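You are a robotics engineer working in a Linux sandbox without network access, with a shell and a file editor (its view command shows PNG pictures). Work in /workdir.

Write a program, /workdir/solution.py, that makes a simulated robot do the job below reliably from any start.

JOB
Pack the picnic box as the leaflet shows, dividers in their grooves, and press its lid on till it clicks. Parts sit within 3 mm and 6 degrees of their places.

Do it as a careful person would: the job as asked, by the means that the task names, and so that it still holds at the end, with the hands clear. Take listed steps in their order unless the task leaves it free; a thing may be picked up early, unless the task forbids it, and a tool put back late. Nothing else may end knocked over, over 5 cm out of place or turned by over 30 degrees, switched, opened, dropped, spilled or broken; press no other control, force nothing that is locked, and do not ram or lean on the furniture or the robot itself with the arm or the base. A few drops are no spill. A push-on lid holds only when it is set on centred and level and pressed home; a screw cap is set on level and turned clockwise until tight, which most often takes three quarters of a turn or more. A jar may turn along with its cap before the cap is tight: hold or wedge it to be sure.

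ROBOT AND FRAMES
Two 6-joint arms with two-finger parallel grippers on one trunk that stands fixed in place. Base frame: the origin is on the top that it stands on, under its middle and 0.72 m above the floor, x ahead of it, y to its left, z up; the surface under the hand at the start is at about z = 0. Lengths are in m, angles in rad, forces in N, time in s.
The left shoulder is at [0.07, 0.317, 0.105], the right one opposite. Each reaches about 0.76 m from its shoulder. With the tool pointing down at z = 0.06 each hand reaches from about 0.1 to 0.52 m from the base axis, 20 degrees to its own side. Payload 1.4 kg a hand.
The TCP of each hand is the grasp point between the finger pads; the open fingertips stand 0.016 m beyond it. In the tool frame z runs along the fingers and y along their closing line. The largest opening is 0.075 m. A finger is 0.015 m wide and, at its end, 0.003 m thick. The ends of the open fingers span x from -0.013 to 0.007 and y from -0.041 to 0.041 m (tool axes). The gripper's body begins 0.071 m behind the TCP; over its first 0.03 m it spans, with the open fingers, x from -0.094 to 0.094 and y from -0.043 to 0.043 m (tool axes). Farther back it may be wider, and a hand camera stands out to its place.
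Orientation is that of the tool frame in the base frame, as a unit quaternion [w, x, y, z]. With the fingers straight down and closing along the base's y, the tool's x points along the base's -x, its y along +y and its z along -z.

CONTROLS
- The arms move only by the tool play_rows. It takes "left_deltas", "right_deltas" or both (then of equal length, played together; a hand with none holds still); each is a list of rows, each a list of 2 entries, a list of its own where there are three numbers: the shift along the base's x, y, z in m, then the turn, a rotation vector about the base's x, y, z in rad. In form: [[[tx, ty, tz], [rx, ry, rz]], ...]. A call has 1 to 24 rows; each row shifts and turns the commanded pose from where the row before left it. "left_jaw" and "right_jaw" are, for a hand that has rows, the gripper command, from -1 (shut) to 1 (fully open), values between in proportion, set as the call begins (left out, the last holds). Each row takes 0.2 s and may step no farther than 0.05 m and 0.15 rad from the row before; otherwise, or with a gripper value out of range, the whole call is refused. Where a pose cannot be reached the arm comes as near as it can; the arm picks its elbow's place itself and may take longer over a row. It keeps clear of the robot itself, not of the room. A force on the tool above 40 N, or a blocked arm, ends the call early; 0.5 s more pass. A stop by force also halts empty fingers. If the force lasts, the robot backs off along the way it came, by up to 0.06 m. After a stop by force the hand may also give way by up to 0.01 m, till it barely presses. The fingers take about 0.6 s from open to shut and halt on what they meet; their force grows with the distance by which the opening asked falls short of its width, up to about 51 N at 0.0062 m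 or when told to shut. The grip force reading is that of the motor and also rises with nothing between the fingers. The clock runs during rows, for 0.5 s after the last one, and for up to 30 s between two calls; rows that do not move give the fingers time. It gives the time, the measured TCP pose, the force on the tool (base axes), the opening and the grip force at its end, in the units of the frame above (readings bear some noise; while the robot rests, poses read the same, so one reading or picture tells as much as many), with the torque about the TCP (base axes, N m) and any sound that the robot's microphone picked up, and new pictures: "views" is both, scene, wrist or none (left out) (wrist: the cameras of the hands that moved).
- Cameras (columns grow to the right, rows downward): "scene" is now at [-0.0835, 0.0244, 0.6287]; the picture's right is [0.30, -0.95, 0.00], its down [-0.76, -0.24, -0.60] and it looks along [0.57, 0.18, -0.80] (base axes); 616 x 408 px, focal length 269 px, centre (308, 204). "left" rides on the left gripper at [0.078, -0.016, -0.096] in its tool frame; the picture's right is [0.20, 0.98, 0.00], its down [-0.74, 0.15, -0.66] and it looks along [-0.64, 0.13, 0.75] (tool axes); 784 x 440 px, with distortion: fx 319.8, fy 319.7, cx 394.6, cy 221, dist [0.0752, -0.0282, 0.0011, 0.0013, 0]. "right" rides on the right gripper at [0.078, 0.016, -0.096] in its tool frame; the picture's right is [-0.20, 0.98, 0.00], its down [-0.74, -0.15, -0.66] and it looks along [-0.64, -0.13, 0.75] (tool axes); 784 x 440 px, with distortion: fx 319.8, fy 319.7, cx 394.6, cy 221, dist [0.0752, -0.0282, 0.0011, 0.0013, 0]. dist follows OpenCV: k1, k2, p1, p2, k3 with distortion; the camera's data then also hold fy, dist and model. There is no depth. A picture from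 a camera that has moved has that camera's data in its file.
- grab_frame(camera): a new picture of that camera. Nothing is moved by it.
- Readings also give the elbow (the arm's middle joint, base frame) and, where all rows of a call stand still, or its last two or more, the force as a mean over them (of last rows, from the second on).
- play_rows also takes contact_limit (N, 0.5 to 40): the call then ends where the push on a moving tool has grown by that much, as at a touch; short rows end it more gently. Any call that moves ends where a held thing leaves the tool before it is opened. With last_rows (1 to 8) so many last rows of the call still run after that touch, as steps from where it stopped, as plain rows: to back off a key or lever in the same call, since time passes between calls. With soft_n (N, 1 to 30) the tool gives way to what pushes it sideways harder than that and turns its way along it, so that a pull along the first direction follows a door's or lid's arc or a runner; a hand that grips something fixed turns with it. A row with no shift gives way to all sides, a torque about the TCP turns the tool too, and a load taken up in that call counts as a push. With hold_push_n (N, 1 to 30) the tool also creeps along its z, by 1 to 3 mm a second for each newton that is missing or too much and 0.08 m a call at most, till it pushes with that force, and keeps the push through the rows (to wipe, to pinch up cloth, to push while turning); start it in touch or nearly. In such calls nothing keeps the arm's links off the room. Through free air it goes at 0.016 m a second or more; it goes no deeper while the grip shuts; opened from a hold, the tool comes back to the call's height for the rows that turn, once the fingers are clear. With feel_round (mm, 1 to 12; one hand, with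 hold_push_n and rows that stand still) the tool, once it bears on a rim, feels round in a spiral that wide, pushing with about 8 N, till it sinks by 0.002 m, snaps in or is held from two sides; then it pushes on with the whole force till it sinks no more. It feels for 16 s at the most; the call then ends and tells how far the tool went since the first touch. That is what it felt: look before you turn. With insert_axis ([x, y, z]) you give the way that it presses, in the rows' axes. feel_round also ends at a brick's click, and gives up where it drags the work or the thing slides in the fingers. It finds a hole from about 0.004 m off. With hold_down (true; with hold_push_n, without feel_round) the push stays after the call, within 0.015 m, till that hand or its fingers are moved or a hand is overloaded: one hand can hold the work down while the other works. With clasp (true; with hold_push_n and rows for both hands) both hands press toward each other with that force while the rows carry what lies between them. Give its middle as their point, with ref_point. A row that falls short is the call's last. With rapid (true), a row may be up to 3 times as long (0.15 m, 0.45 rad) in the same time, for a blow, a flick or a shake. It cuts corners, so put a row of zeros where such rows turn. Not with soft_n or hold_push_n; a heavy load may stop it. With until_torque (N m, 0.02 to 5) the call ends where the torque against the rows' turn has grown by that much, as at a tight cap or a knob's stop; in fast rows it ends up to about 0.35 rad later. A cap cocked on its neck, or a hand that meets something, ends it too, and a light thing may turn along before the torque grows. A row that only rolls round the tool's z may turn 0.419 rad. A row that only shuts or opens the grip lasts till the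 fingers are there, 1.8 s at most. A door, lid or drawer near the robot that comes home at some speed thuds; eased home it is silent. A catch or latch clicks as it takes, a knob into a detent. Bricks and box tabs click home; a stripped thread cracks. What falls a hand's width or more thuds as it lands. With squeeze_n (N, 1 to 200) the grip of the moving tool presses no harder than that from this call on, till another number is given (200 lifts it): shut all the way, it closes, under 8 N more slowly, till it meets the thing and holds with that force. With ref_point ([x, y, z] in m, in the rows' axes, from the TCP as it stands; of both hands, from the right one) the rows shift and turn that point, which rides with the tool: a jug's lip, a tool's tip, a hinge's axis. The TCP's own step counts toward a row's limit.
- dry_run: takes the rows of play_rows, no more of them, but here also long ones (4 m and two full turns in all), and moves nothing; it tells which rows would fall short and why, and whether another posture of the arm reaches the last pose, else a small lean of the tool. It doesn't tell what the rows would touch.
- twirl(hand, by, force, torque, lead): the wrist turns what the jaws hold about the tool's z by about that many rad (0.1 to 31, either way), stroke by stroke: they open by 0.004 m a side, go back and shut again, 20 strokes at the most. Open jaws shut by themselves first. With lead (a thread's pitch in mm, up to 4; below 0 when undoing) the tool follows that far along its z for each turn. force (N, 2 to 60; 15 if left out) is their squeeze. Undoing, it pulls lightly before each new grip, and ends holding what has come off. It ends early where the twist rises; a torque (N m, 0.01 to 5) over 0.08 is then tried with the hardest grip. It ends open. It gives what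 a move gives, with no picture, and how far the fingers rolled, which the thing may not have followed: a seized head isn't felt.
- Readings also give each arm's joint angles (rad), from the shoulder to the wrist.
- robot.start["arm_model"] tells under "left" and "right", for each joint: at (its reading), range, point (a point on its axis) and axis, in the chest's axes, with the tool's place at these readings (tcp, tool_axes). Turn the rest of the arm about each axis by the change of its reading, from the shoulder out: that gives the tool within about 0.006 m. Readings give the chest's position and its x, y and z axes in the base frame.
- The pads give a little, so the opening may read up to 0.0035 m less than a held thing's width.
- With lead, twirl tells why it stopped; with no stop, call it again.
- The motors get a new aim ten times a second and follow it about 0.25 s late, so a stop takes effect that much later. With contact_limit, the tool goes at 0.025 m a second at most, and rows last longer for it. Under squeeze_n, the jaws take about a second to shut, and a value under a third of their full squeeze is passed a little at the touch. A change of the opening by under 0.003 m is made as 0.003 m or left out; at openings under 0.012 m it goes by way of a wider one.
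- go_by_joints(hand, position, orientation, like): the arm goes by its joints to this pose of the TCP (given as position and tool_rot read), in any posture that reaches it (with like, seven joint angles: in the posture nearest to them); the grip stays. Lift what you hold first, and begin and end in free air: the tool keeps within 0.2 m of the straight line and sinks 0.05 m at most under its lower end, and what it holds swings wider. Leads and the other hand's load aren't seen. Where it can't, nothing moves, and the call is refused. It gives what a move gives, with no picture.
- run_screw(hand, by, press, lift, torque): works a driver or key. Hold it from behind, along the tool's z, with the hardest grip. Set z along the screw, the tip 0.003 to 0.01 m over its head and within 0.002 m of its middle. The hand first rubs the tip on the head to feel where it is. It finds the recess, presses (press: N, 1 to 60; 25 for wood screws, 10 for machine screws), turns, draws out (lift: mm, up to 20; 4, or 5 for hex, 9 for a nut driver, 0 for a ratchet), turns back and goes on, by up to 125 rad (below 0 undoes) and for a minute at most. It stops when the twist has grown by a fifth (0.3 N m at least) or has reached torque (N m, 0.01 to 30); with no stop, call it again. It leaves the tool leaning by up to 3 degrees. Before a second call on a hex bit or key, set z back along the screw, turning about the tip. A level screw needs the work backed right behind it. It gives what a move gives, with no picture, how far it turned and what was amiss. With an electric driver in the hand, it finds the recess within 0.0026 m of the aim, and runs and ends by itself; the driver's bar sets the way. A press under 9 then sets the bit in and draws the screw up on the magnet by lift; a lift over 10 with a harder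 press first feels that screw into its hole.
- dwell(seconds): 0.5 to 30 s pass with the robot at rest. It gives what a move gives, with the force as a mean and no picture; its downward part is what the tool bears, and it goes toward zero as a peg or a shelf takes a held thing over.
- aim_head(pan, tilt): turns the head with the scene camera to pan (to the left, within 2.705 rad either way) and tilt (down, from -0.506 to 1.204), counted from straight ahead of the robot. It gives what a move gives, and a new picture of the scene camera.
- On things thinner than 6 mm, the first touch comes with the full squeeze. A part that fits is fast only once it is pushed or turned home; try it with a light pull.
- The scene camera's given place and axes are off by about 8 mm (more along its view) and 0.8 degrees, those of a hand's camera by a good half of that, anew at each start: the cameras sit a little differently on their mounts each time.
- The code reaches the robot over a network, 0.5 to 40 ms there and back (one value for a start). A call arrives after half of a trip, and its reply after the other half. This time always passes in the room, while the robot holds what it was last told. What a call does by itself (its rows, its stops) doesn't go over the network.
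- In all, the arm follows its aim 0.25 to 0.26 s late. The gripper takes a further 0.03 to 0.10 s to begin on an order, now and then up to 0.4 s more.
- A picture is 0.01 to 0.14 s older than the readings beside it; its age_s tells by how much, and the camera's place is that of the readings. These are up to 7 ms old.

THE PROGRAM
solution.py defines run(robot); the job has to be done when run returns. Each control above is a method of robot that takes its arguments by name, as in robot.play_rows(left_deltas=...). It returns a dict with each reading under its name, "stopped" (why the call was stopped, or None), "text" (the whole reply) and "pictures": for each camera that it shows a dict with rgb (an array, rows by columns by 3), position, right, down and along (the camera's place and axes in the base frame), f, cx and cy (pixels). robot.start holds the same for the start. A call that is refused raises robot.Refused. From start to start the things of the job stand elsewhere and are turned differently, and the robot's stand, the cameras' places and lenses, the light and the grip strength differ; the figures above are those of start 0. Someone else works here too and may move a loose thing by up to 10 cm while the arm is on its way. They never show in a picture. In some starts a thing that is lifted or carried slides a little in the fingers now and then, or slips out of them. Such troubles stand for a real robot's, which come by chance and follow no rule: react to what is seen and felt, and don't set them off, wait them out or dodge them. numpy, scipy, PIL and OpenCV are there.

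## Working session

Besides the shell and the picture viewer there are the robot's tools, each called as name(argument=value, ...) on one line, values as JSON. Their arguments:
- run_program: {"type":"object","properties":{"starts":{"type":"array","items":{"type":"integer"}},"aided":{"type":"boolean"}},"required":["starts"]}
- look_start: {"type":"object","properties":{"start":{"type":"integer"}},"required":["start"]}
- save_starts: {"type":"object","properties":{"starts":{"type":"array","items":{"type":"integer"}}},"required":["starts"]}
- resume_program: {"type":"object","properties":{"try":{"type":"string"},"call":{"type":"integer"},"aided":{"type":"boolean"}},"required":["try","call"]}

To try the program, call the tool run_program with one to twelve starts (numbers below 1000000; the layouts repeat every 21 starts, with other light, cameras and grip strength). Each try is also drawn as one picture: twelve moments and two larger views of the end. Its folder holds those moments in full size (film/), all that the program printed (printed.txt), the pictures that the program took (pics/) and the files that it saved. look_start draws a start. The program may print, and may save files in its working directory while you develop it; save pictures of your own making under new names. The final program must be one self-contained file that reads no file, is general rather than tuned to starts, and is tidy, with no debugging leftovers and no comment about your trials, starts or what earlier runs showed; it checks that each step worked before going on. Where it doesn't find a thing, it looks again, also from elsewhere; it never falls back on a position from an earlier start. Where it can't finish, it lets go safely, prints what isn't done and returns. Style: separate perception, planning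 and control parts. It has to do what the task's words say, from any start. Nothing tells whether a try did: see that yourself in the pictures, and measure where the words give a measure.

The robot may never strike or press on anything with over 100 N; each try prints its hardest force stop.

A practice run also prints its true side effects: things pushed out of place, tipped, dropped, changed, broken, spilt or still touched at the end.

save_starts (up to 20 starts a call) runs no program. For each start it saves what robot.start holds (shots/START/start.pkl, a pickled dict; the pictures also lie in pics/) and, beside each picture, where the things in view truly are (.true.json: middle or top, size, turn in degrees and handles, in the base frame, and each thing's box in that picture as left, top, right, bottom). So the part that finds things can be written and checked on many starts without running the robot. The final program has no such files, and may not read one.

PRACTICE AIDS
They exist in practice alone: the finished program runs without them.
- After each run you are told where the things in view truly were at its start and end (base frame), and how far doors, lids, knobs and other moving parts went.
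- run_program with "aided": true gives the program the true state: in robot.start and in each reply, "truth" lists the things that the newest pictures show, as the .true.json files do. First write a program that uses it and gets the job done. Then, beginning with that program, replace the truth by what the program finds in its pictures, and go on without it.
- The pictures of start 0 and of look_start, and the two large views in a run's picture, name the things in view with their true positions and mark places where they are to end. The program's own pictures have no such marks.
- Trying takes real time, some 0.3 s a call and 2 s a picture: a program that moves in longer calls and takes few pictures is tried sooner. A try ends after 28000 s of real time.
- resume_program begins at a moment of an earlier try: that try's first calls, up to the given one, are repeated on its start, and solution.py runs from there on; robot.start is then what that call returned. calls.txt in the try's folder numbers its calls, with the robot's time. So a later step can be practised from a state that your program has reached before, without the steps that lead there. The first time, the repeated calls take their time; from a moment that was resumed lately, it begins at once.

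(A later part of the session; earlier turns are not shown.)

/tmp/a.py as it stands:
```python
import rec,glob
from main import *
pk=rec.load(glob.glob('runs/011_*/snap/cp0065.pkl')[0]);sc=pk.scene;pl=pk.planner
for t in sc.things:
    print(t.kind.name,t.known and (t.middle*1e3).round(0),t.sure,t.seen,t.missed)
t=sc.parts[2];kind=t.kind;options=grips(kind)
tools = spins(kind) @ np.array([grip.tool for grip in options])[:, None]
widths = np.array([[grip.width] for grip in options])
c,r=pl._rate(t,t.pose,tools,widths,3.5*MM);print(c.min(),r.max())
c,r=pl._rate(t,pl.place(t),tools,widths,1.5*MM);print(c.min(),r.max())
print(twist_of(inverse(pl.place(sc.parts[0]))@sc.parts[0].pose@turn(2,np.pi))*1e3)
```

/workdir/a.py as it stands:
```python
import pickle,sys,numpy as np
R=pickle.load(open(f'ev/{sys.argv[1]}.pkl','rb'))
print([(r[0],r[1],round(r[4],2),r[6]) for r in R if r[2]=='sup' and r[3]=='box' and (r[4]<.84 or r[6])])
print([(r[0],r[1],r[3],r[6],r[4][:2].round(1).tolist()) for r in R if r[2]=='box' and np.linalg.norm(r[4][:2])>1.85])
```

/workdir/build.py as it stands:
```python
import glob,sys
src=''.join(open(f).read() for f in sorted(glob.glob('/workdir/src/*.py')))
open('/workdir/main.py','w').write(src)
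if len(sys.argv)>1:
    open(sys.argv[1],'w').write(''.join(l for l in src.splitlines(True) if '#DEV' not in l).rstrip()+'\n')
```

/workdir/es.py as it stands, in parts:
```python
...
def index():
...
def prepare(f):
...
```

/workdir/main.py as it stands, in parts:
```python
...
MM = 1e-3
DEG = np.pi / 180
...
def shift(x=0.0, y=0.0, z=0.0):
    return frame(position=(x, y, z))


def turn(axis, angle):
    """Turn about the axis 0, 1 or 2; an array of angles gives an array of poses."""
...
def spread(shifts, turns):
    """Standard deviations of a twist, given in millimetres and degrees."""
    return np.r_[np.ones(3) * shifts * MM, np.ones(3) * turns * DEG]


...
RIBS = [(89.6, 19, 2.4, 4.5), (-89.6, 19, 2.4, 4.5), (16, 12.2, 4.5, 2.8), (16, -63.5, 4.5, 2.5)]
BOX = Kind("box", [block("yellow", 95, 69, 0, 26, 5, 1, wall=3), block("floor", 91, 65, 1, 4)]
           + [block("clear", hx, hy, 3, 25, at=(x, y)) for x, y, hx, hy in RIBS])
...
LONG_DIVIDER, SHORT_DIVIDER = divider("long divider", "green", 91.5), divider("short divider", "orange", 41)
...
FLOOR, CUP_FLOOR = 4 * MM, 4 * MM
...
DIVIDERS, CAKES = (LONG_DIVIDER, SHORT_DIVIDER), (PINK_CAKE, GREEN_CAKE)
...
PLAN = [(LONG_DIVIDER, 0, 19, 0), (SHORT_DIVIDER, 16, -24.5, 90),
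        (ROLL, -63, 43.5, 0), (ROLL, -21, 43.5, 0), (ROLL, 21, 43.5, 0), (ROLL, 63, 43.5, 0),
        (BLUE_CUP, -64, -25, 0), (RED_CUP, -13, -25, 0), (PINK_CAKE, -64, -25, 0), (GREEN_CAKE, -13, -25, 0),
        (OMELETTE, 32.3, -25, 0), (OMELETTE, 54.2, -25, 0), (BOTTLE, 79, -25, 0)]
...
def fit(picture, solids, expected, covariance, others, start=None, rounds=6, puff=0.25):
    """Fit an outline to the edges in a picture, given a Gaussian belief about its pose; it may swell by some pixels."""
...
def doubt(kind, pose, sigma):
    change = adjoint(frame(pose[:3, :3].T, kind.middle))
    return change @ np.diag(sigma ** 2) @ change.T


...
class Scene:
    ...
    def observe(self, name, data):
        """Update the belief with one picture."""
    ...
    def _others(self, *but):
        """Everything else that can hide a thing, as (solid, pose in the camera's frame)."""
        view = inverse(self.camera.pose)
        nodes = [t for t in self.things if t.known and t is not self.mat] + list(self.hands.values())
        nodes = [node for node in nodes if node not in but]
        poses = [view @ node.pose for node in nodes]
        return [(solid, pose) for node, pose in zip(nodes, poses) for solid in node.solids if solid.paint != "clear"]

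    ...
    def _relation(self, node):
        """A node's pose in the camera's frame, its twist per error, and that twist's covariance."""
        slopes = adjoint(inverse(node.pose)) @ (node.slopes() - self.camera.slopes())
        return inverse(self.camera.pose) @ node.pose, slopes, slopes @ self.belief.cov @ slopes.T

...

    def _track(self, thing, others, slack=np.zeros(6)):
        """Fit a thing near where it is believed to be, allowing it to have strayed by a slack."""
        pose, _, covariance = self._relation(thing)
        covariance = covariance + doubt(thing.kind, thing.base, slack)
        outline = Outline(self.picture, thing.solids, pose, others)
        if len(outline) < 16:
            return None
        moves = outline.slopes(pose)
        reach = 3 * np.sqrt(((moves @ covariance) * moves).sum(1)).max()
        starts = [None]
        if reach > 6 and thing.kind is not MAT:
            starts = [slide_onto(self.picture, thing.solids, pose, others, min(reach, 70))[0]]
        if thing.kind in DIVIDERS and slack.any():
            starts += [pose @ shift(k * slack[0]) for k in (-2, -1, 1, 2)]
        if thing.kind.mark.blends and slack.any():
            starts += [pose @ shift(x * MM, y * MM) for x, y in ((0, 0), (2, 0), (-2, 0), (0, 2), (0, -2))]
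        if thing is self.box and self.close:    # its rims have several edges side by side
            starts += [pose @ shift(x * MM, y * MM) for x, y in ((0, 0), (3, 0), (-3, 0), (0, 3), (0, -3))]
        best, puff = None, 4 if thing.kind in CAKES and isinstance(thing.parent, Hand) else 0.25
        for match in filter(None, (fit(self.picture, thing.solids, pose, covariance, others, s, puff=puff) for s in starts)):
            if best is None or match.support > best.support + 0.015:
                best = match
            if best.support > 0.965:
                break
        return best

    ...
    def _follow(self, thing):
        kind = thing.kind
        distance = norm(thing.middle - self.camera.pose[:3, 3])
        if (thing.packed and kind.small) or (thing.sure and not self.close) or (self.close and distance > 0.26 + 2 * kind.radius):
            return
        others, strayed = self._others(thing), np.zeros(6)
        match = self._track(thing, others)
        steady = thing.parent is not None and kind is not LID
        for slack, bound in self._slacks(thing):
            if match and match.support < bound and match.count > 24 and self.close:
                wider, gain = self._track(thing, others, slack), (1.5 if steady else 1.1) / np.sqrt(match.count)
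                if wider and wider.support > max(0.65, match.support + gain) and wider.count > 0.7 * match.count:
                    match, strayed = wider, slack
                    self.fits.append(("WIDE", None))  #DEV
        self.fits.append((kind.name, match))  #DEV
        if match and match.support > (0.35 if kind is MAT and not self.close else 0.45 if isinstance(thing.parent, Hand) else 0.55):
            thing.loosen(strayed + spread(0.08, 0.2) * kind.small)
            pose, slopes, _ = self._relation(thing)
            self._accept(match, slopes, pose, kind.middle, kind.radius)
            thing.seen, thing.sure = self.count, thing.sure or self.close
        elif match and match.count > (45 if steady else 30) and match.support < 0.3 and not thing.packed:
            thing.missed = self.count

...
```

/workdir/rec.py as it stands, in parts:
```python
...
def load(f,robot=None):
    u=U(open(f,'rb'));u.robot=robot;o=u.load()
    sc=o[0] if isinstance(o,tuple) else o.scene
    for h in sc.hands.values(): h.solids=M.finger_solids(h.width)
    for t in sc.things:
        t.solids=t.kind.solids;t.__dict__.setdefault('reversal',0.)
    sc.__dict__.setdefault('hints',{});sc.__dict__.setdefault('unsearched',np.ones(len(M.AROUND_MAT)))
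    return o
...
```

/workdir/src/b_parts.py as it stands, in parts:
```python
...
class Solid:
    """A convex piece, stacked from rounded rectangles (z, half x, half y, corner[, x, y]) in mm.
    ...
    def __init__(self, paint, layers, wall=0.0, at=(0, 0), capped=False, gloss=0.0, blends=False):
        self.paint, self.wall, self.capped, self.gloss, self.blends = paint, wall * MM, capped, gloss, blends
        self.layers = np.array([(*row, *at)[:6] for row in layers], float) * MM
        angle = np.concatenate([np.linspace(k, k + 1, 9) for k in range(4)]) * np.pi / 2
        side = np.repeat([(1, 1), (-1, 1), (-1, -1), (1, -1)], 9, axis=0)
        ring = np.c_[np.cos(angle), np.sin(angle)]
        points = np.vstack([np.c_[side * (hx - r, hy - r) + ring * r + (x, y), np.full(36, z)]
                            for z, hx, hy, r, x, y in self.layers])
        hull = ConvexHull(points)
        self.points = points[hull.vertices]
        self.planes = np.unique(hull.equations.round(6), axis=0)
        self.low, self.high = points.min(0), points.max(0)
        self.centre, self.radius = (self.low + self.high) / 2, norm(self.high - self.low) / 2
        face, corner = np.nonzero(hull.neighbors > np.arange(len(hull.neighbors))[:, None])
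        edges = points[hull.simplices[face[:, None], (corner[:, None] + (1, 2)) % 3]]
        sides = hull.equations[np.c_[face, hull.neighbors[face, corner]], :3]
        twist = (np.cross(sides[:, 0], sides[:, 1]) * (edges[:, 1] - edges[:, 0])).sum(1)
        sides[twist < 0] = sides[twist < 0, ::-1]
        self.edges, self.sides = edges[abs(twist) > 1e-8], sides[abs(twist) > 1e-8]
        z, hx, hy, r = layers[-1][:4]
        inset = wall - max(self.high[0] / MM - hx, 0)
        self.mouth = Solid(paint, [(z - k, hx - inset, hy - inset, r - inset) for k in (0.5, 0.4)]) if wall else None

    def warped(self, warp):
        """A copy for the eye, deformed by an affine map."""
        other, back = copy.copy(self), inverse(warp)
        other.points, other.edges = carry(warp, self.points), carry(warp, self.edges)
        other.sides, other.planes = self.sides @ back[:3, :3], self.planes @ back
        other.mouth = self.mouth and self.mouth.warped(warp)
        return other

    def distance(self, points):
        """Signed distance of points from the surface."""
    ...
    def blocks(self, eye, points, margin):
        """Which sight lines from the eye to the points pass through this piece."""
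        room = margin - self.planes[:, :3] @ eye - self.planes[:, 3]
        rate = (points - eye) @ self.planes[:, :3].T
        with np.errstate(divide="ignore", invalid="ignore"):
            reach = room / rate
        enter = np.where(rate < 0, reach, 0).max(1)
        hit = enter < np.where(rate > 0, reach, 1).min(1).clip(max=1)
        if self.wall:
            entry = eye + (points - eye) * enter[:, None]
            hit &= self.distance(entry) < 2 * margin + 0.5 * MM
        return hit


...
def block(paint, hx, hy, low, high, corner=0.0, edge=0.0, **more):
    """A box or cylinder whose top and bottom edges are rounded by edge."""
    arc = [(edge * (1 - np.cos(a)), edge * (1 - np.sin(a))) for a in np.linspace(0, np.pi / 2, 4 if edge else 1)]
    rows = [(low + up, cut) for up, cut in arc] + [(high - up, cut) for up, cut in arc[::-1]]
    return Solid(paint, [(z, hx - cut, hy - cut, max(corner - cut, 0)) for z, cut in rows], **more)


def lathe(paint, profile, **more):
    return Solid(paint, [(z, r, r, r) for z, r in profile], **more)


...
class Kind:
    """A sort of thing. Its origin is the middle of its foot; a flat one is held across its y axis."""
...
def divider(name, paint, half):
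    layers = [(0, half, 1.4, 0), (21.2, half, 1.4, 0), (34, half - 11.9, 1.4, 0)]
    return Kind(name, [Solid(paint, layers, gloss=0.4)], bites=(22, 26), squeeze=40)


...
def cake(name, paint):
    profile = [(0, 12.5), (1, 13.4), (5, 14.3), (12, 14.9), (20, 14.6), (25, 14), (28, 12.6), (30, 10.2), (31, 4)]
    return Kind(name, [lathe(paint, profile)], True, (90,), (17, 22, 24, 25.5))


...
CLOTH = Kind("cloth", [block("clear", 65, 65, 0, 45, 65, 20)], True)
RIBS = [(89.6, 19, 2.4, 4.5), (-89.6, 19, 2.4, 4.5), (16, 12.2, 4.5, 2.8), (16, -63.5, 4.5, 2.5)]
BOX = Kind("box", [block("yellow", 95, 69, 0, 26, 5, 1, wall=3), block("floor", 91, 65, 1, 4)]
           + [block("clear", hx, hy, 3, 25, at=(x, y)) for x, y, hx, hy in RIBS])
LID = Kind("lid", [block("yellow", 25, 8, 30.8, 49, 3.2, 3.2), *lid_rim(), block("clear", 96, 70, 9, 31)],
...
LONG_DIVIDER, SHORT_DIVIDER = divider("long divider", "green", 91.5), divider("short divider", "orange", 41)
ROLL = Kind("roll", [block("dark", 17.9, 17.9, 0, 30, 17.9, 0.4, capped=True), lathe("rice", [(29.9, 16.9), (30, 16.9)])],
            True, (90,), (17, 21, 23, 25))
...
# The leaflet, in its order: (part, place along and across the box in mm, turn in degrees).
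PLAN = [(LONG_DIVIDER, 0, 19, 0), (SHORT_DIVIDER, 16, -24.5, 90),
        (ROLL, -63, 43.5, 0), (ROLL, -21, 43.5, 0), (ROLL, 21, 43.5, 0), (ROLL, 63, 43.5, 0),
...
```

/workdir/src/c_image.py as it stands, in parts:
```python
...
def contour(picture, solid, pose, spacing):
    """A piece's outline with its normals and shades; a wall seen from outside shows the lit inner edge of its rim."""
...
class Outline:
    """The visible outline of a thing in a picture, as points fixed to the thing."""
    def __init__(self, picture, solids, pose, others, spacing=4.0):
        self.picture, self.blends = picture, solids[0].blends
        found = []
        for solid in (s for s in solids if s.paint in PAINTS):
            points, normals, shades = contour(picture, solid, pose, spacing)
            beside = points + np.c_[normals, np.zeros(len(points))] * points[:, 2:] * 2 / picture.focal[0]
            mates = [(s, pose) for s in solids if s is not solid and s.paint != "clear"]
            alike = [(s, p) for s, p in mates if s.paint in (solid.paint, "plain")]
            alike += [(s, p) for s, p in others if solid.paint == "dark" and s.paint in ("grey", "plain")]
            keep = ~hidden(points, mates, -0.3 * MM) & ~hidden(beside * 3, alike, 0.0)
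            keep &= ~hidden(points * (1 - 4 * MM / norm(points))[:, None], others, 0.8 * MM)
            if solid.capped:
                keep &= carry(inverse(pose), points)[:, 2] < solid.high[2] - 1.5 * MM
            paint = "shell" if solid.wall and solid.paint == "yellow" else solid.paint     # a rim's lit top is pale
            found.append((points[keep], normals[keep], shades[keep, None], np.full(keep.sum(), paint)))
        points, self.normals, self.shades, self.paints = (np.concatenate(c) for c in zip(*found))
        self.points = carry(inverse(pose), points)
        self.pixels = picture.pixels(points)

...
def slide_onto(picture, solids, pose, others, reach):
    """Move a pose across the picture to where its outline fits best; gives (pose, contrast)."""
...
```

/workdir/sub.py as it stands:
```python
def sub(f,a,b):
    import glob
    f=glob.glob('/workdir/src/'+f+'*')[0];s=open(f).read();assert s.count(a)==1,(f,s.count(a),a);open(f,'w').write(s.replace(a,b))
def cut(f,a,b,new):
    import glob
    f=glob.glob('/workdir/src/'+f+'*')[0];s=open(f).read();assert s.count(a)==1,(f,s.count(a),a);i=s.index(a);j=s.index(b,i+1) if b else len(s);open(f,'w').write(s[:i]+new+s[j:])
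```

View /workdir/v/a.png

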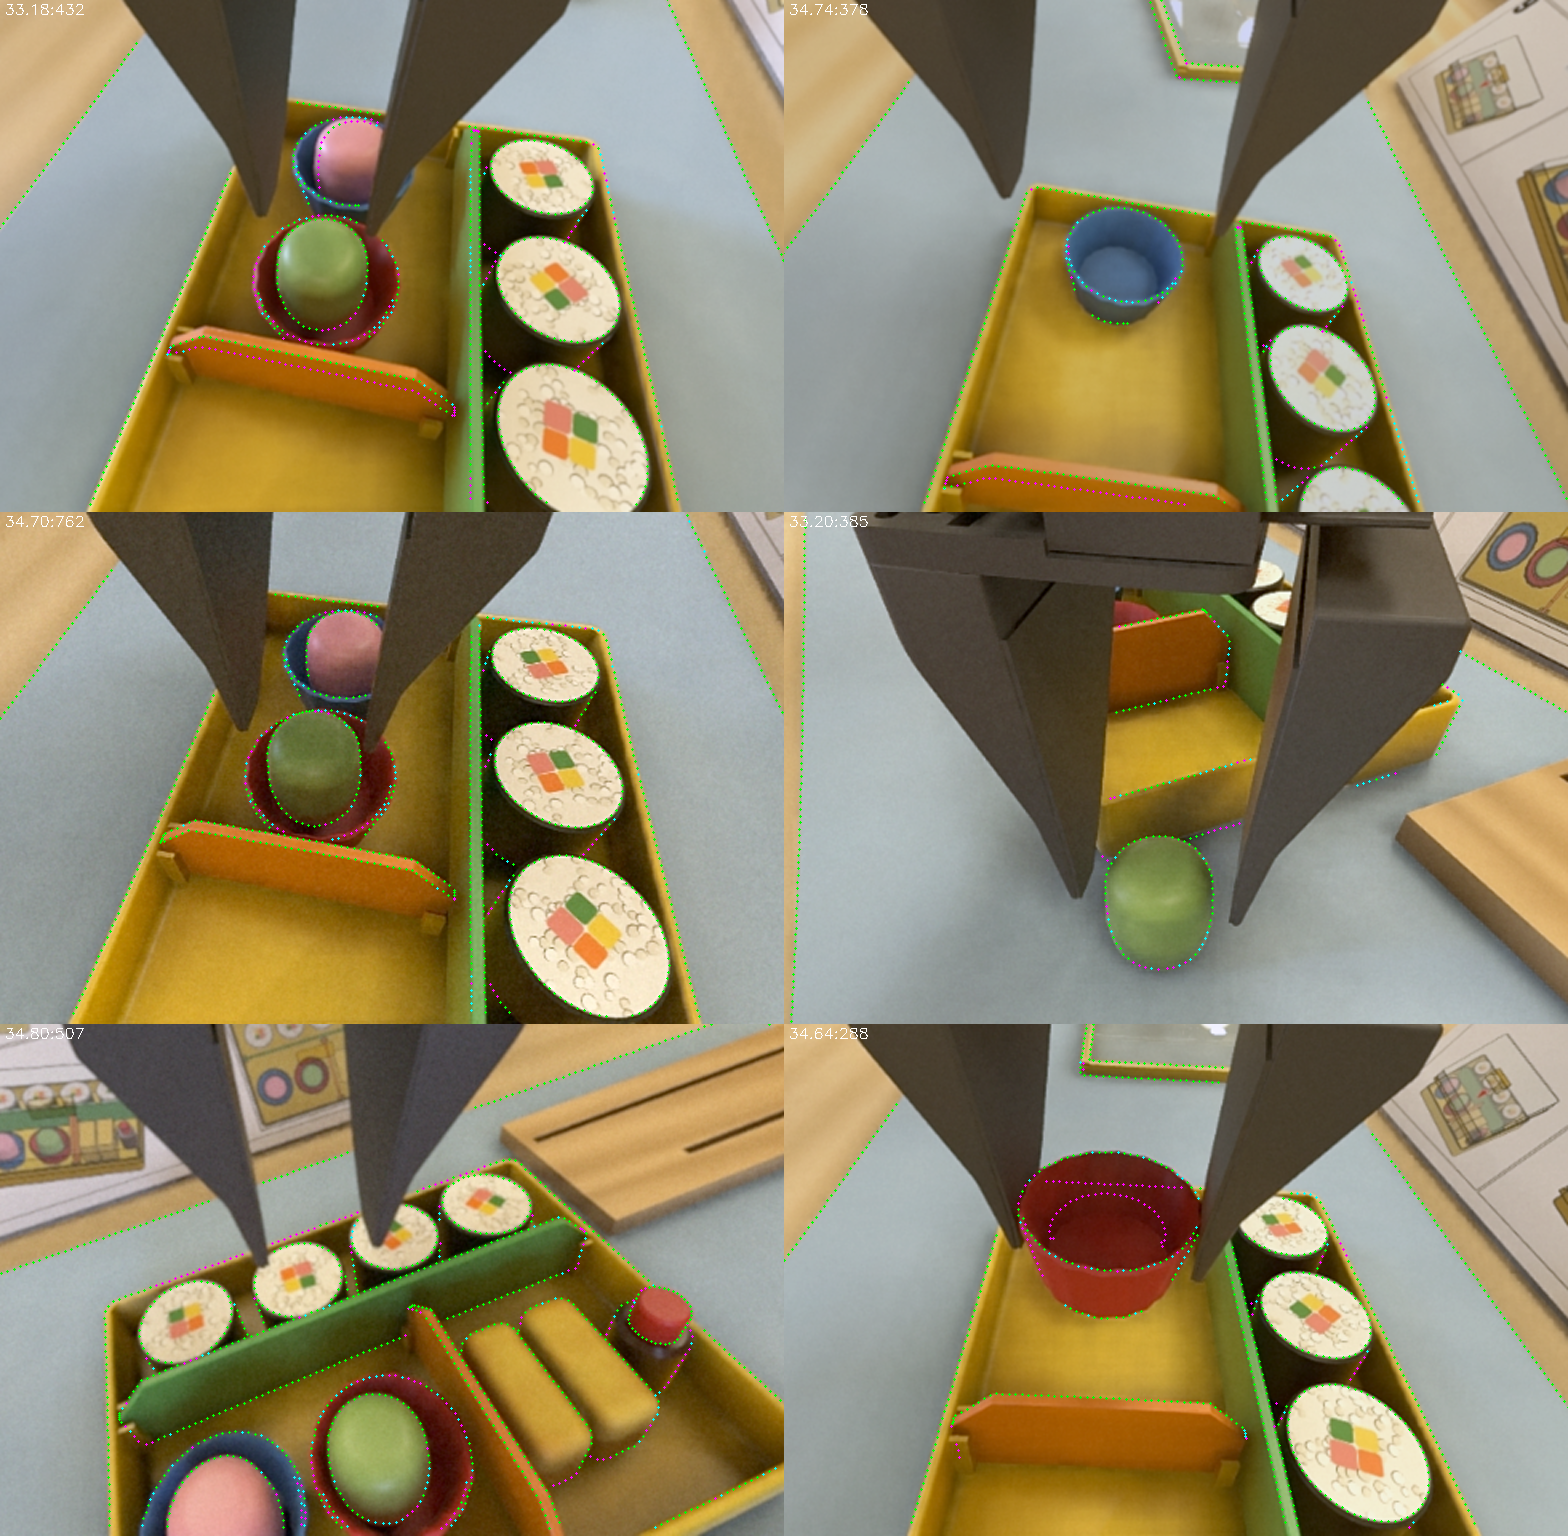

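```bash
cd /workdir && python3 - <<'E'
from sub import *
sub('b','''        self.layers = np.array([(*row, *at)[:6] for row in layers], float) * MM
''','''        self.layers, self.offset = np.array([(*row, *at)[:6] for row in layers], float) * MM, np.eye(4)
''')
sub('b','''    def warped(self, warp):''','''    def placed(self, offset):
        """A copy for the eye, as a piece of something else that it rides on."""
        other = copy.copy(self)
        other.offset = offset
        return other

    def warped(self, warp):''')
sub('b','''        enter = np.where(rate < 0, reach, 0).max(1)
        hit = enter < np.where(rate > 0, reach, 1).min(1).clip(max=1)
        if self.wall:
            entry = eye + (points - eye) * enter[:, None]
            hit &= self.distance(entry) < 2 * margin + 0.5 * MM
        return hit
''','''        enter, leave = np.where(rate < 0, reach, 0).max(1), np.where(rate > 0, reach, 1).min(1).clip(max=1)
        hit = enter < leave
        if self.wall:
            hit &= (leave < 1) | (self.distance(eye + (points - eye) * enter[:, None]) < 2 * margin + 0.5 * MM)
        return hit
''')
sub('b','''           + [block("clear", hx, hy, 3, 25, at=(x, y)) for x, y, hx, hy in RIBS])''','''           + [block("floor", hx, hy, 3, 25, at=(x, y)) for x, y, hx, hy in RIBS])''')
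sub('c','''            points, normals, shades = contour(picture, solid, pose, spacing)''','''            points, normals, shades = contour(picture, solid, pose @ solid.offset, spacing)''')
sub('c','''            mates = [(s, pose) for s in solids if''','''            mates = [(s, pose @ s.offset) for s in solids if''')
sub('d','''        outline = Outline(self.picture, thing.solids, pose, others)
        if len(outline) < 16:''','''        solids = thing.solids + [solid.placed(rider.local) for rider in self._riders(thing) for solid in rider.solids]
        outline = Outline(self.picture, solids, pose, others)
        if len(outline) < 16:''')
sub('d','''            starts = [slide_onto(self.picture, thing.solids, pose, others, min(reach, 70))[0]]''','''            starts = [slide_onto(self.picture, solids, pose, others, min(reach, 70))[0]]''')
sub('d','''(fit(self.picture, thing.solids, pose, covariance, others, s, puff=puff) for s in starts)''','''(fit(self.picture, solids, pose, covariance, others, s, puff=puff) for s in starts)''')
sub('d','''        others, strayed = self._others(thing), np.zeros(6)''','''        others, strayed = self._others(thing, *self._riders(thing)), np.zeros(6)''')
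sub('d','''    def _track(self, thing, others, slack=np.zeros(6)):''','''    def _riders(self, thing):
        """Dividers in their grooves are fitted as one with the box, whose own edges are easily mistaken."""
        return [part for part in self.parts if part.packed and part.parent is thing and part.kind in DIVIDERS]

    def _track(self, thing, others, slack=np.zeros(6)):''')
E
python3 build.py && sed -i 's/    for h in sc.hands.values(): h.solids=M.finger_solids(h.width)/    for h in sc.hands.values(): h.solids=M.finger_solids(h.width)/' rec.py && time python3 es.py s2 5; python3 a.py s2 | sed 's/np.float64//g'
```

```text
788
## s2
  box 158 sup 0.914 snug 0.695 wide 0.070 <.75: 0.019;  long  151 sup 0.966 snug 0.836 wide 0.000 <.75: 0.007;  short 127 sup 0.940 snug 0.776 wide 0.000 <.75: 0.024;
  box  roll     n439 along  0.41±0.43 side -0.14±0.49 z  0.06±0.05 rms 0.78 >1.8: 0.00 max 2.5
  box  cup      n161 along  0.09±0.53 side -0.10±0.41 z  0.04±0.05 rms 0.68 >1.8: 0.00 max 1.6
  box  cake     n 99 along  0.46±0.51 side -0.07±0.48 z  0.05±0.04 rms 0.84 >1.8: 0.01 max 1.9
  box  omelette n 46 along  0.13±0.49 side -0.08±0.35 z -0.01±0.03 rms 0.62 >1.8: 0.00 max 1.1
  box  bottle   n 15 along -0.06±0.47 side  0.00±0.57 z  0.01±0.03 rms 0.75 >1.8: 0.00 max 1.1
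[('33.18', 418, (0.8), False), ('33.18', 447, (0.87), True), ('33.18', 493, (0.79), False), ('33.20', 385, (0.68), False), ('33.20', 399, (0.93), True), ('33.20', 479, (0.74), False), ('33.8', 453, (0.83), False), ('34.19', 383, (0.9), True), ('34.64', 323, (0.94), True), ('34.64', 385, (0.88), True), ('34.69', 320, (0.82), False), ('34.69', 379, (0.92), True), ('34.69', 445, (0.89), True), ('34.69', 458, (0.8), False), ('34.69', 599, (0.77), True), ('34.74', 294, (0.9), True), ('34.74', 337, (0.88), True), ('34.74', 378, (0.83), False), ('34.74', 417, (0.88), True), ('34.74', 515, (0.83), False), ('34.74', 577, (0.83), False), ('34.74', 599, (0.71), False), ('34.75', 440, (0.81), False), ('34.80', 492, (0.79), False)]
[('34.69', 345, 'cake', 8, [-1.2, -1.4]), ('34.74', 365, 'roll', 2, [-2.3, -0.0]), ('34.74', 365, 'roll', 3, [-2.4, -0.2])]
real	1m14.450s
user	2m21.548s
sys	0m1.791s
```

```bash
cd /workdir && python3 sv.py 1.6 490 320 34.74:365 34.74:599 34.69:599 33.20:479 33.18:493 34.80:492
```

```text
(no output)
```

View /workdir/v/a.png

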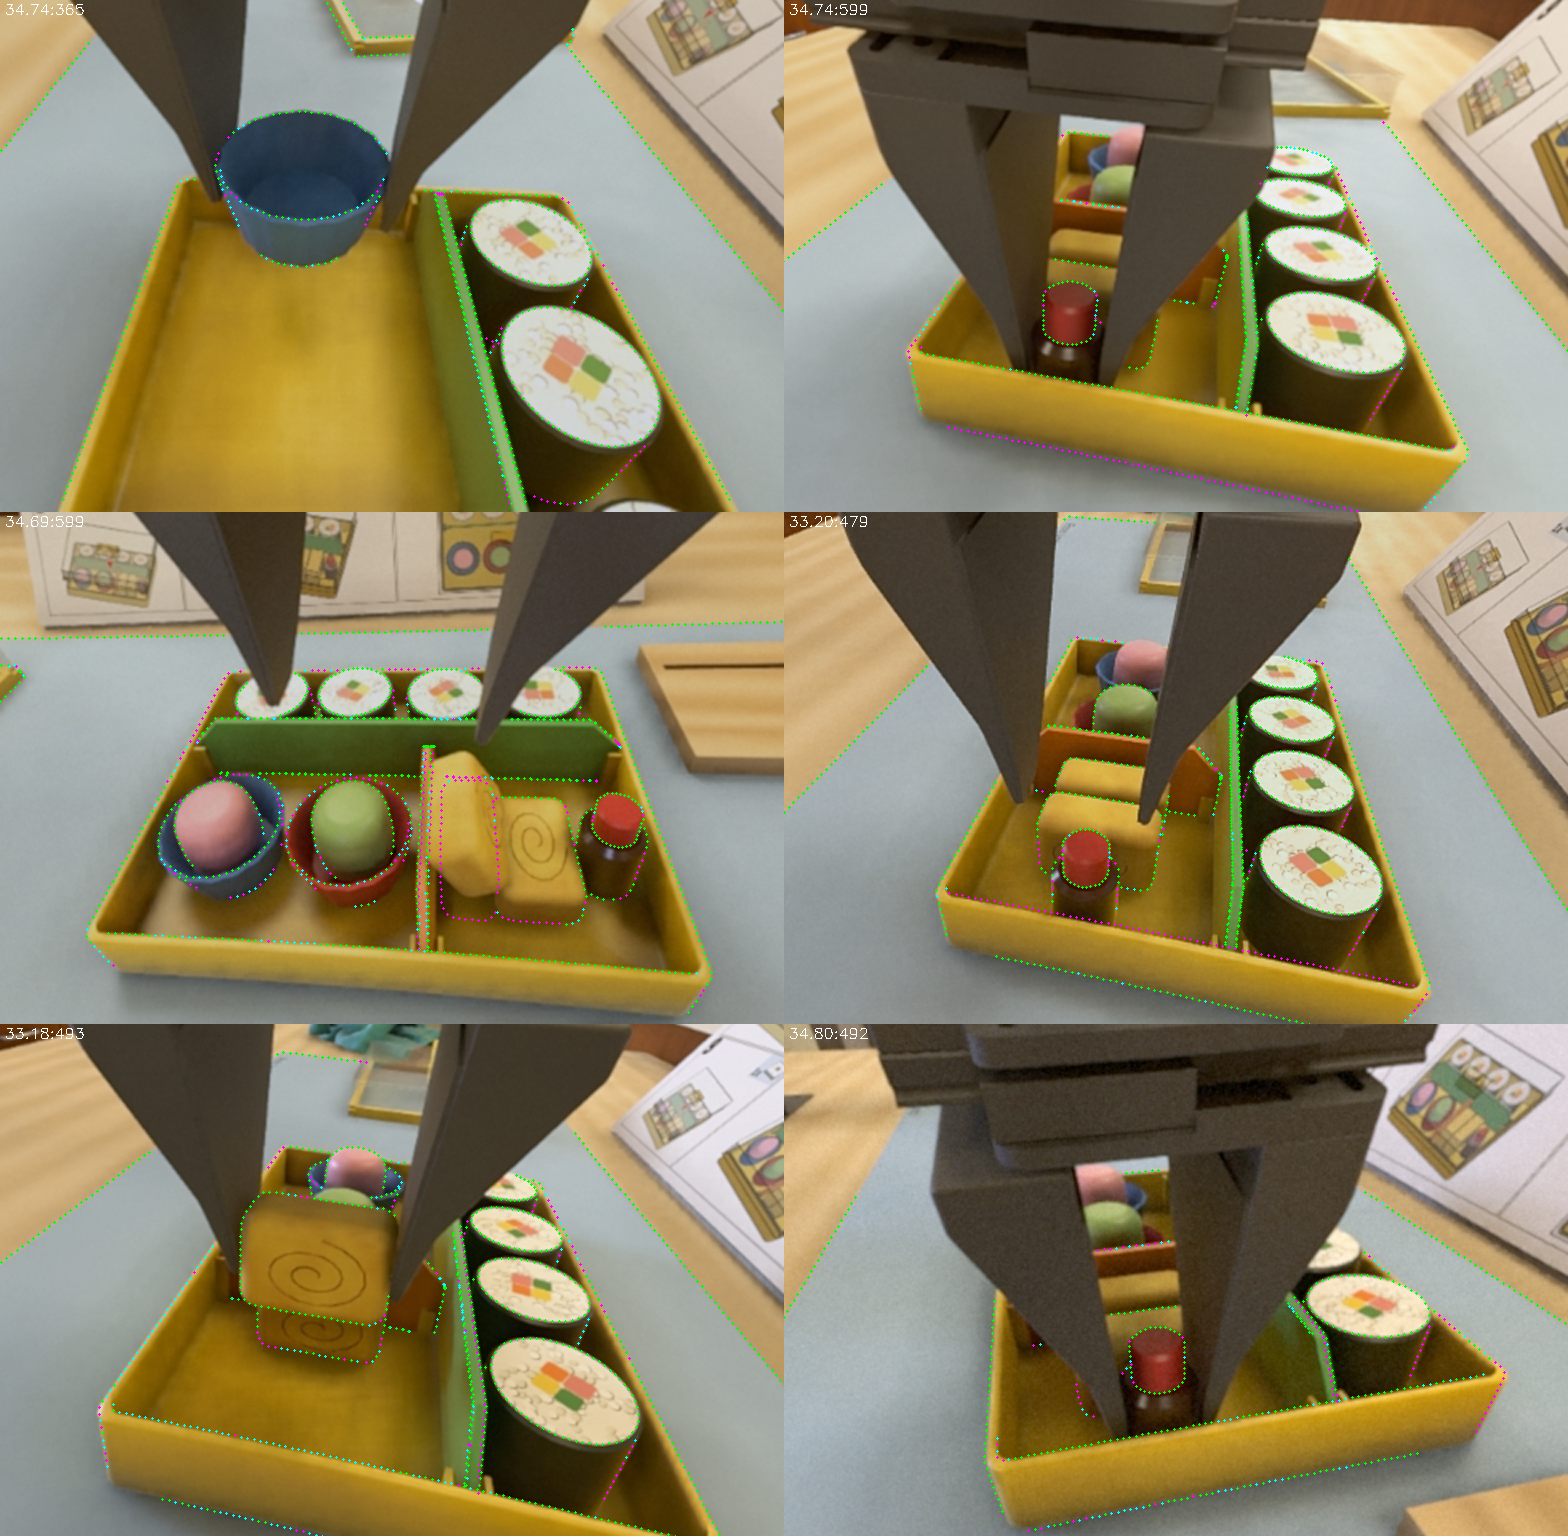

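```bash
cd /workdir && cat > cb.py <<'E'
from es import *
import multiprocessing as mp
L=index()[2::9];D=[]
def setup(f):
    sc,nm,data,true=prepare(f);sc.observe(nm,data)
    pose,_,cov=sc._relation(sc.box);cov=cov+doubt(BOX,sc.box.base,spread(1.,.3))
    r=sc._riders(sc.box)
    return sc.picture,pose,cov,sc._others(sc.box,*r),[(t.kind,shift(PLAN[i][1]*MM,PLAN[i][2]*MM,FLOOR)@turn(2,PLAN[i][3]*DEG)) for i,t in enumerate(sc.parts) if t in r]
P0=dict(hx=95,hy=69,top=26,low=0,corner=5,edge=1,wall=3,foot=1,taper=0,dh=34,dt=1.4,sdu=0,ldv=0,dl=0)
def shape(p):
    def arc(e): return [(e*(1-np.cos(a)),e*(1-np.sin(a))) for a in np.linspace(0,np.pi/2,4)]
    rows=[(p['low']+up,cut+p['taper']) for up,cut in arc(p['foot'])]+[(p['top']-up,cut) for up,cut in arc(p['edge'])[::-1]]
    b=Solid('yellow',[(z,p['hx']-c,p['hy']-c,max(p['corner']-c,0)) for z,c in rows],wall=p['wall'])
    dv={k:Solid(k.solids[0].paint,[(p['dl'],h,p['dt'],0),(21.2,h,p['dt'],0),(p['dh'],h-11.9,p['dt'],0)],gloss=.4) for k,h in((LONG_DIVIDER,91.5),(SHORT_DIVIDER,41))}
    return [b]+BOX.solids[1:],dv
def score(p):
    b,dv=shape(p);s=[]
    for pic,pose,cov,oth,rid in D:
        m=fit(pic,b+[dv[k].placed(shift(p['sdu']*MM*(k is SHORT_DIVIDER),p['ldv']*MM*(k is LONG_DIVIDER))@l) for k,l in rid],pose,cov,oth)
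        s.append((m.snugness,m.support) if m else(0,0))
    return np.mean(s,0)
if __name__=='__main__':
    D+=[setup(f) for f in L];print(len(D));p=dict(P0);best=score(p);print(best)
    ST=dict(hx=.25,hy=.25,top=.25,low=.4,corner=1,edge=.4,wall=.25,foot=.6,taper=.3,dh=.25,dt=.1,sdu=.25,ldv=.25,dl=.3)
    with mp.Pool(2) as pool:
      for it in range(3):
        for k,st in ST.items():
            c=[dict(p,**{k:p[k]+d*st}) for d in(-1,1)];c=[q for q in c if q['edge']>.05 and q['foot']>.05];r=pool.map(score,c)
            j=int(np.argmax([x[0] for x in r]))
            if r[j][0]>best[0]+.0007: p,best=c[j],r[j]
        print({k:round(v,2) for k,v in p.items()},'%.4f %.4f'%tuple(best),flush=True)
E
time python3 cb.py
```

```text
88
[0.7 0.9]
{'hx': 95, 'hy': 69, 'top': 26, 'low': 0.4, 'corner': 6, 'edge': 1, 'wall': 3, 'foot': 1.6, 'taper': 0.3, 'dh': 34, 'dt': 1.4, 'sdu': -0.25, 'ldv': 0, 'dl': 0.3} 0.7437 0.9297
{'hx': 95, 'hy': 69, 'top': 26, 'low': 0.8, 'corner': 6, 'edge': 1, 'wall': 3, 'foot': 2.2, 'taper': 0.3, 'dh': 34, 'dt': 1.4, 'sdu': -0.25, 'ldv': 0, 'dl': 0.6} 0.7533 0.9353
{'hx': 95, 'hy': 69, 'top': 26, 'low': 0.8, 'corner': 6, 'edge': 1, 'wall': 3, 'foot': 2.2, 'taper': 0.3, 'dh': 34, 'dt': 1.4, 'sdu': -0.25, 'ldv': 0, 'dl': 0.6} 0.7533 0.9353
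real	5m6.464s
user	8m19.853s
sys	0m2.689s
```

```bash
cd /workdir && python3 - <<'E'
from sub import *
sub('b','''BOX = Kind("box", [block("yellow", 95, 69, 0, 26, 5, 1, wall=3), block("floor", 91, 65, 1, 4)]
''','''SHELL = [(0.8, 2.5), (1.1, 1.4), (1.9, 0.6), (3, 0.3), (25, 0), (25.5, 0.15), (25.85, 0.5), (26, 1)]      # (z, inset)
BOX = Kind("box", [Solid("yellow", [(z, 95 - k, 69 - k, 6 - k) for z, k in SHELL], wall=3), block("floor", 91, 65, 0, 4)]
''')
sub('b','''layers = [(0, half, 1.4, 0), (21.2''','''layers = [(0, half, 0.6, 0), (0.9, half, 1.4, 0), (21.2''')
sub('b','''lathe("rice", [(29.9, 16.9), (30, 16.9)])''','''lathe("rice", [(30.2, 16.9), (30.3, 16.9)])''')
sub('b','''(25, 14), (28, 12.6), (30, 10.2), (31, 4)]''','''(25.3, 14), (28.4, 12.6), (30.4, 10.2), (31.4, 4)]''')
sub('b','''(SHORT_DIVIDER, 16, -24.5, 90)''','''(SHORT_DIVIDER, 15.8, -24.5, 90)''')
sub('b','''(16, 12.2, 4.5, 2.8), (16, -63.5, 4.5, 2.5)]''','''(15.8, 12.2, 4.5, 2.8), (15.8, -63.5, 4.5, 2.5)]''')
E
python3 build.py && time python3 es.py s3 5; python3 a.py s3 | sed 's/np.float64//g'; grep -m1 -A12 '"seaweed' shots/0/pics/000_scene.true.json | tr -d '\n ' | cut -c1-400; python3 - <<'E'
import json,glob
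T=json.load(open(glob.glob('/workdir/shots/0/**/*scene.true.json',recursive=True)[0]))
T=T if isinstance(T,list) else [v for v in T.values() if isinstance(v,list)][0]
for t in T: print(t.get('name'),t.get('size'),{k:v for k,v in t.items() if k not in('name','size','box','centre','yaw','tilt','foot_top_z')})
E
```

```text
788
## s3
  box 158 sup 0.931 snug 0.716 wide 0.063 <.75: 0.000;  long  151 sup 0.965 snug 0.836 wide 0.000 <.75: 0.007;  short 127 sup 0.937 snug 0.772 wide 0.000 <.75: 0.016;
  box  roll     n440 along  0.34±0.43 side -0.21±0.48 z  0.04±0.05 rms 0.75 >1.8: 0.00 max 2.4
  box  cup      n160 along  0.21±0.54 side -0.09±0.41 z  0.05±0.06 rms 0.72 >1.8: 0.00 max 1.7
  box  cake     n 98 along  0.32±0.48 side -0.09±0.48 z  0.04±0.04 rms 0.75 >1.8: 0.00 max 1.7
  box  omelette n 47 along  0.28±0.49 side -0.09±0.38 z -0.01±0.03 rms 0.68 >1.8: 0.00 max 1.2
  box  bottle   n 15 along  0.02±0.48 side -0.01±0.63 z  0.01±0.03 rms 0.79 >1.8: 0.00 max 1.1
[('33.20', 399, (0.92), True), ('33.4', 531, (0.96), True), ('34.19', 162, (0.9), True), ('34.19', 383, (0.91), True), ('34.64', 385, (0.88), True), ('34.69', 379, (0.94), True), ('34.69', 599, (0.83), True), ('34.70', 680, (0.92), True), ('34.74', 294, (0.92), True), ('34.74', 378, (0.83), False), ('34.74', 417, (0.91), True)]
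[('34.74', 365, 'roll', 2, [-2.1, -0.2]), ('34.74', 365, 'roll', 3, [-2.4, -0.3])]
{"time_s":0.0,"things":[{"name":"seaweedriceroll","centre":[0.581,0.628,0.021],"size":[0.036,0.036,0.03],"yaw":-61.0,"tilt":0,"foot_top_z":[0.006,0.036],"box":[200,120,213,132]},{"name":"longdivider","centre":[0.297,0.021,0.026],"size":[0.183,0.003,0.034],"yaw":-135.0,"tilt":0,"foot_top_z":[0.009,0.043],"box":[336,207,376,263]},{"name":"shortdivider","centre":[0.269,0.049,0.026],"size":[0.082,0.00
seaweed rice roll [0.036, 0.036, 0.03] {}
long divider [0.183, 0.003, 0.034] {}
short divider [0.082, 0.003, 0.034] {}
sauce bottle [0.021, 0.021, 0.039] {}
seaweed rice roll [0.036, 0.036, 0.03] {}
seaweed rice roll [0.036, 0.036, 0.03] {}
seaweed rice roll [0.036, 0.036, 0.03] {}
fluted cup [0.047, 0.045, 0.023] {}
rice cake [0.03, 0.03, 0.031] {}
fluted cup [0.047, 0.045, 0.023] {}
rice cake [0.03, 0.03, 0.031] {}
omelette slice [0.019, 0.042, 0.029] {}
omelette slice [0.019, 0.042, 0.029] {}
snap lid [0.197, 0.145, 0.049] {}
flags drawer None {'handles': [[0.337, -0.513, 0.055]], 'moves': 'slides', 'axis': [-0.71, -0.71, 0.0], 'now': 0.0, 'shut_open': [0.0, 0.22]}
candles drawer None {'handles': [[0.337, -0.513, -0.085]], 'moves': 'slides', 'axis': [-0.71, -0.71, 0.0], 'now': 0.0, 'shut_open': [0.0, 0.22]}
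real	1m7.380s
user	2m10.584s
sys	0m1.381s
```

```bash
cd /workdir && for d in runs/03[134]_start*; do grep -A14 -E "bring room" $d/dev.txt | grep -E "press|HEARD snap" | awk -v d=${d#runs/} 'BEGIN{printf "%s: ",d} {if($4=="HEARD") printf "SNAP "; else {gsub(/[\[\]]/," "); printf "%s(%s,%s,%s) ",$5,$6,$7,$8}} END{print ""}'; done; grep -B12 -A3 "press 3" runs/034_start75/dev.txt | cut -c1-170 | head -60
```

```text
031_start0: 
031_start16: 
031_start19: 
031_start2: 3(1.4,-1.7,9.7) SNAP 
031_start4: 
031_start9: 3(0.5,-1.3,10.2) SNAP 7(-0.4,-0.7,17.2) 
033_start15: 3(1.,-1.,11.8) SNAP 
033_start18: 3(0.3,0.1,12.3) SNAP 7(-1.7,-0.7,17.9) 
033_start19: 
033_start20: 
033_start4: 3(1.4,-0.2,11.1) SNAP 7(-0.2,0.1,17.) 
033_start8: 3(0.4,-0.9,11.) SNAP 7(-0.2,-0.7,15.9) 
034_start19: 3(0.1,-0.5,12.) SNAP 
034_start64: SNAP 3(1.2,-0.5,8.5) 
034_start69: 3(2.4,-0.7,9.2) SNAP 7(1.9,-0.8,15.4) 
034_start70: 
034_start73: 
034_start74: 
034_start75: 3(0.7,0.7,12.5) SNAP 7(-0.5,-0.1,17.2) 
034_start80: 
 484  633.1  1654   look left 0.4s mat 1.00/184 | box 0.96/125 | long divider 0.93/97 | short divider 0.62/82 | lid 0.96/343
 484  633.1  1654    miss [ 0.1 -0.9 -0.5  0.8 -4.5 -1.2]
 485  635.3  1658    slide [-0.8 -0.8  0.2 -2.1  4.2 -1.9] [-1.5  1.  -1.5]
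 486  635.3  1660   look left 0.3s mat 0.99/181 | box 0.97/130 | long divider 1.00/95 | short divider 0.64/83 | lid 0.97/343
 486  635.3  1660    miss [ 0.8  0.9 -0.3  3.6 -4.9  1.1]
 487  637.2  1663    slide [ 0.1 -0.9 -0.3 -3.5 -2.2  3.2] [-1.5  0.6 -1.1]
 488  637.2  1666   look left 0.4s mat 1.00/179 | box 0.95/132 | long divider 1.00/94 | short divider 0.61/84 | lid 0.96/343
 488  637.2  1666    miss [-0.   1.2  0.2  2.4  2.6 -1.9]
 489  639.2  1670    slide [-0.5 -0.6 -0.6 -1.2  2.5  4.5] [-1.1  1.3 -1.4]
 490  639.2  1671   look left 0.3s mat 1.00/181 | box 0.98/130 | long divider 1.00/97 | short divider 0.61/84 | lid 0.96/343
 490  639.2  1671    miss [ 0.4 -0.   0.4  0.9 -2.9 -6.5]
 491  641.2  1676    slide [ 0.5 -0.3  1.5  1.8 -4.2 -2.3] [1.7 0.  5.2]
 492  642.4  1679    press 3 [-0.2 -0.2 14.7]
 493  643.5  1682    press 7 [-1.9 -0.5 21.9]
 494  644.6  1685    press 11 [-1.9  0.  24.6]
 495  645.7  1688    press 15 [-3.6 -1.1 28.1]
--
 503  653.1  1708   look left 0.4s mat 1.00/181 | box 0.95/128 | long divider 0.95/95 | short divider 0.62/81 | lid 0.96/344
 503  653.1  1708    miss [ 0.   0.1 -0.9  0.7 -1.4 -2.4]
 504  655.2  1712    slide [-0.9  0.5 -1.6  1.7  2.8 -1.7] [ 1.4 -0.4 -0.7]
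 505  655.2  1714   look left 0.5s mat 0.99/182 | box 0.95/132 | long divider 0.99/97 | short divider 0.62/85 | lid 0.95/342
 505  655.2  1714    miss [ 1.1 -0.6  1.8 -3.  -4.   3.8]
 506  657.3  1717    slide [-0.3 -0.3  0.5  0.8  2.3  1.2] [-1.7  0.7 -0.7]
 507  657.3  1719   look left 0.4s mat 0.99/180 | box 0.95/131 | long divider 1.00/95 | short divider 0.62/84 | lid 0.96/342
 507  657.3  1719    miss [ 0.   0.2 -1.2 -0.9  0.2 -2. ]
 508  659.2  1722    slide [-0.5 -0.1 -0.6  2.   2.9 -0.1] [0.8 0.1 0.2]
 509  659.2  1724   look left 0.4s mat 1.00/182 | box 0.97/132 | long divider 1.00/96 | short divider 0.60/84 | lid 0.97/342
 509  659.2  1724    miss [ 0.7 -0.2  0.8 -1.9 -4.6 -0.6]
 510  661.4  1729    slide [-0.2  0.5  1.1  2.5 -6.2  0.2] [-1.4  0.5  1.8]
 511  662.5  1731    press 3 [-0.4 -0.2 13.5]
 512  663.6  1734    press 7 [-1.7 -0.4 21.7]
 513  664.7  1737    press 11 [-2.5 -0.6 25.3]
 514  665.8  1740    press 15 [-4.3 -0.8 29.9]
--
 516  667.9  1746  holds 15.4 16.0 [37.3]
 517  669.4  1749    slide [-0.1  0.8 -1.7  1.9  0.4  1.2] [-0.8 -0.8 -2.2]
 518  669.4  1750 bring room 3.7113979239203063
 519  670.6  1752    travel [-0.5 -1.1  0.4 -6.6  4.2  2.1]
 520  670.6  1754   look left 0.3s mat 0.99/175 | box 0.97/119 | long divider 0.95/86 | short divider 0.65/74 | lid 0.97/344
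 521  672.9  1758    slide [ 0.1  0.1 -0.6  1.   0.2  1.5] [-1.4  0.2 -0.8]
 522  672.9  1761   look left 0.5s mat 1.00/180 | box 0.93/128 | long divider 0.97/95 | short divider 0.60/82 | lid 0.96/344
 522  672.9  1761    miss [-0.1 -0.   0.6 -0.6 -0.4 -1.4]
 523  675.1  1764    slide [ 0.6 -0.7 -0.1 -1.3 -0.4  1.1] [ 0.3  0.2 -0.5]
 524  675.1  1766   look left 0.5s mat 0.99/179 | box 0.95/132 | long divider 1.00/93 | short divider 0.61/83 | lid 0.96/344
 524  675.1  1766    miss [-0.7  0.2  0.   0.3  0.5 -2.6]
 525  677.4  1772    slide [ 1.   1.2  0.6  0.3 -6.6  1.9] [-2.1  1.1  1. ]
 526  678.5  1775    press 3 [ 0.7  0.7 12.5]
 527  679.6  1779 HEARD snap
 527  679.6  1779    press 7 [-0.5 -0.1 17.2]
 528  680.3  1781    slide [ 1.9  1.5 -0.1  5.1 -6.6  3.4] [-2.6  1.   0.3]
```

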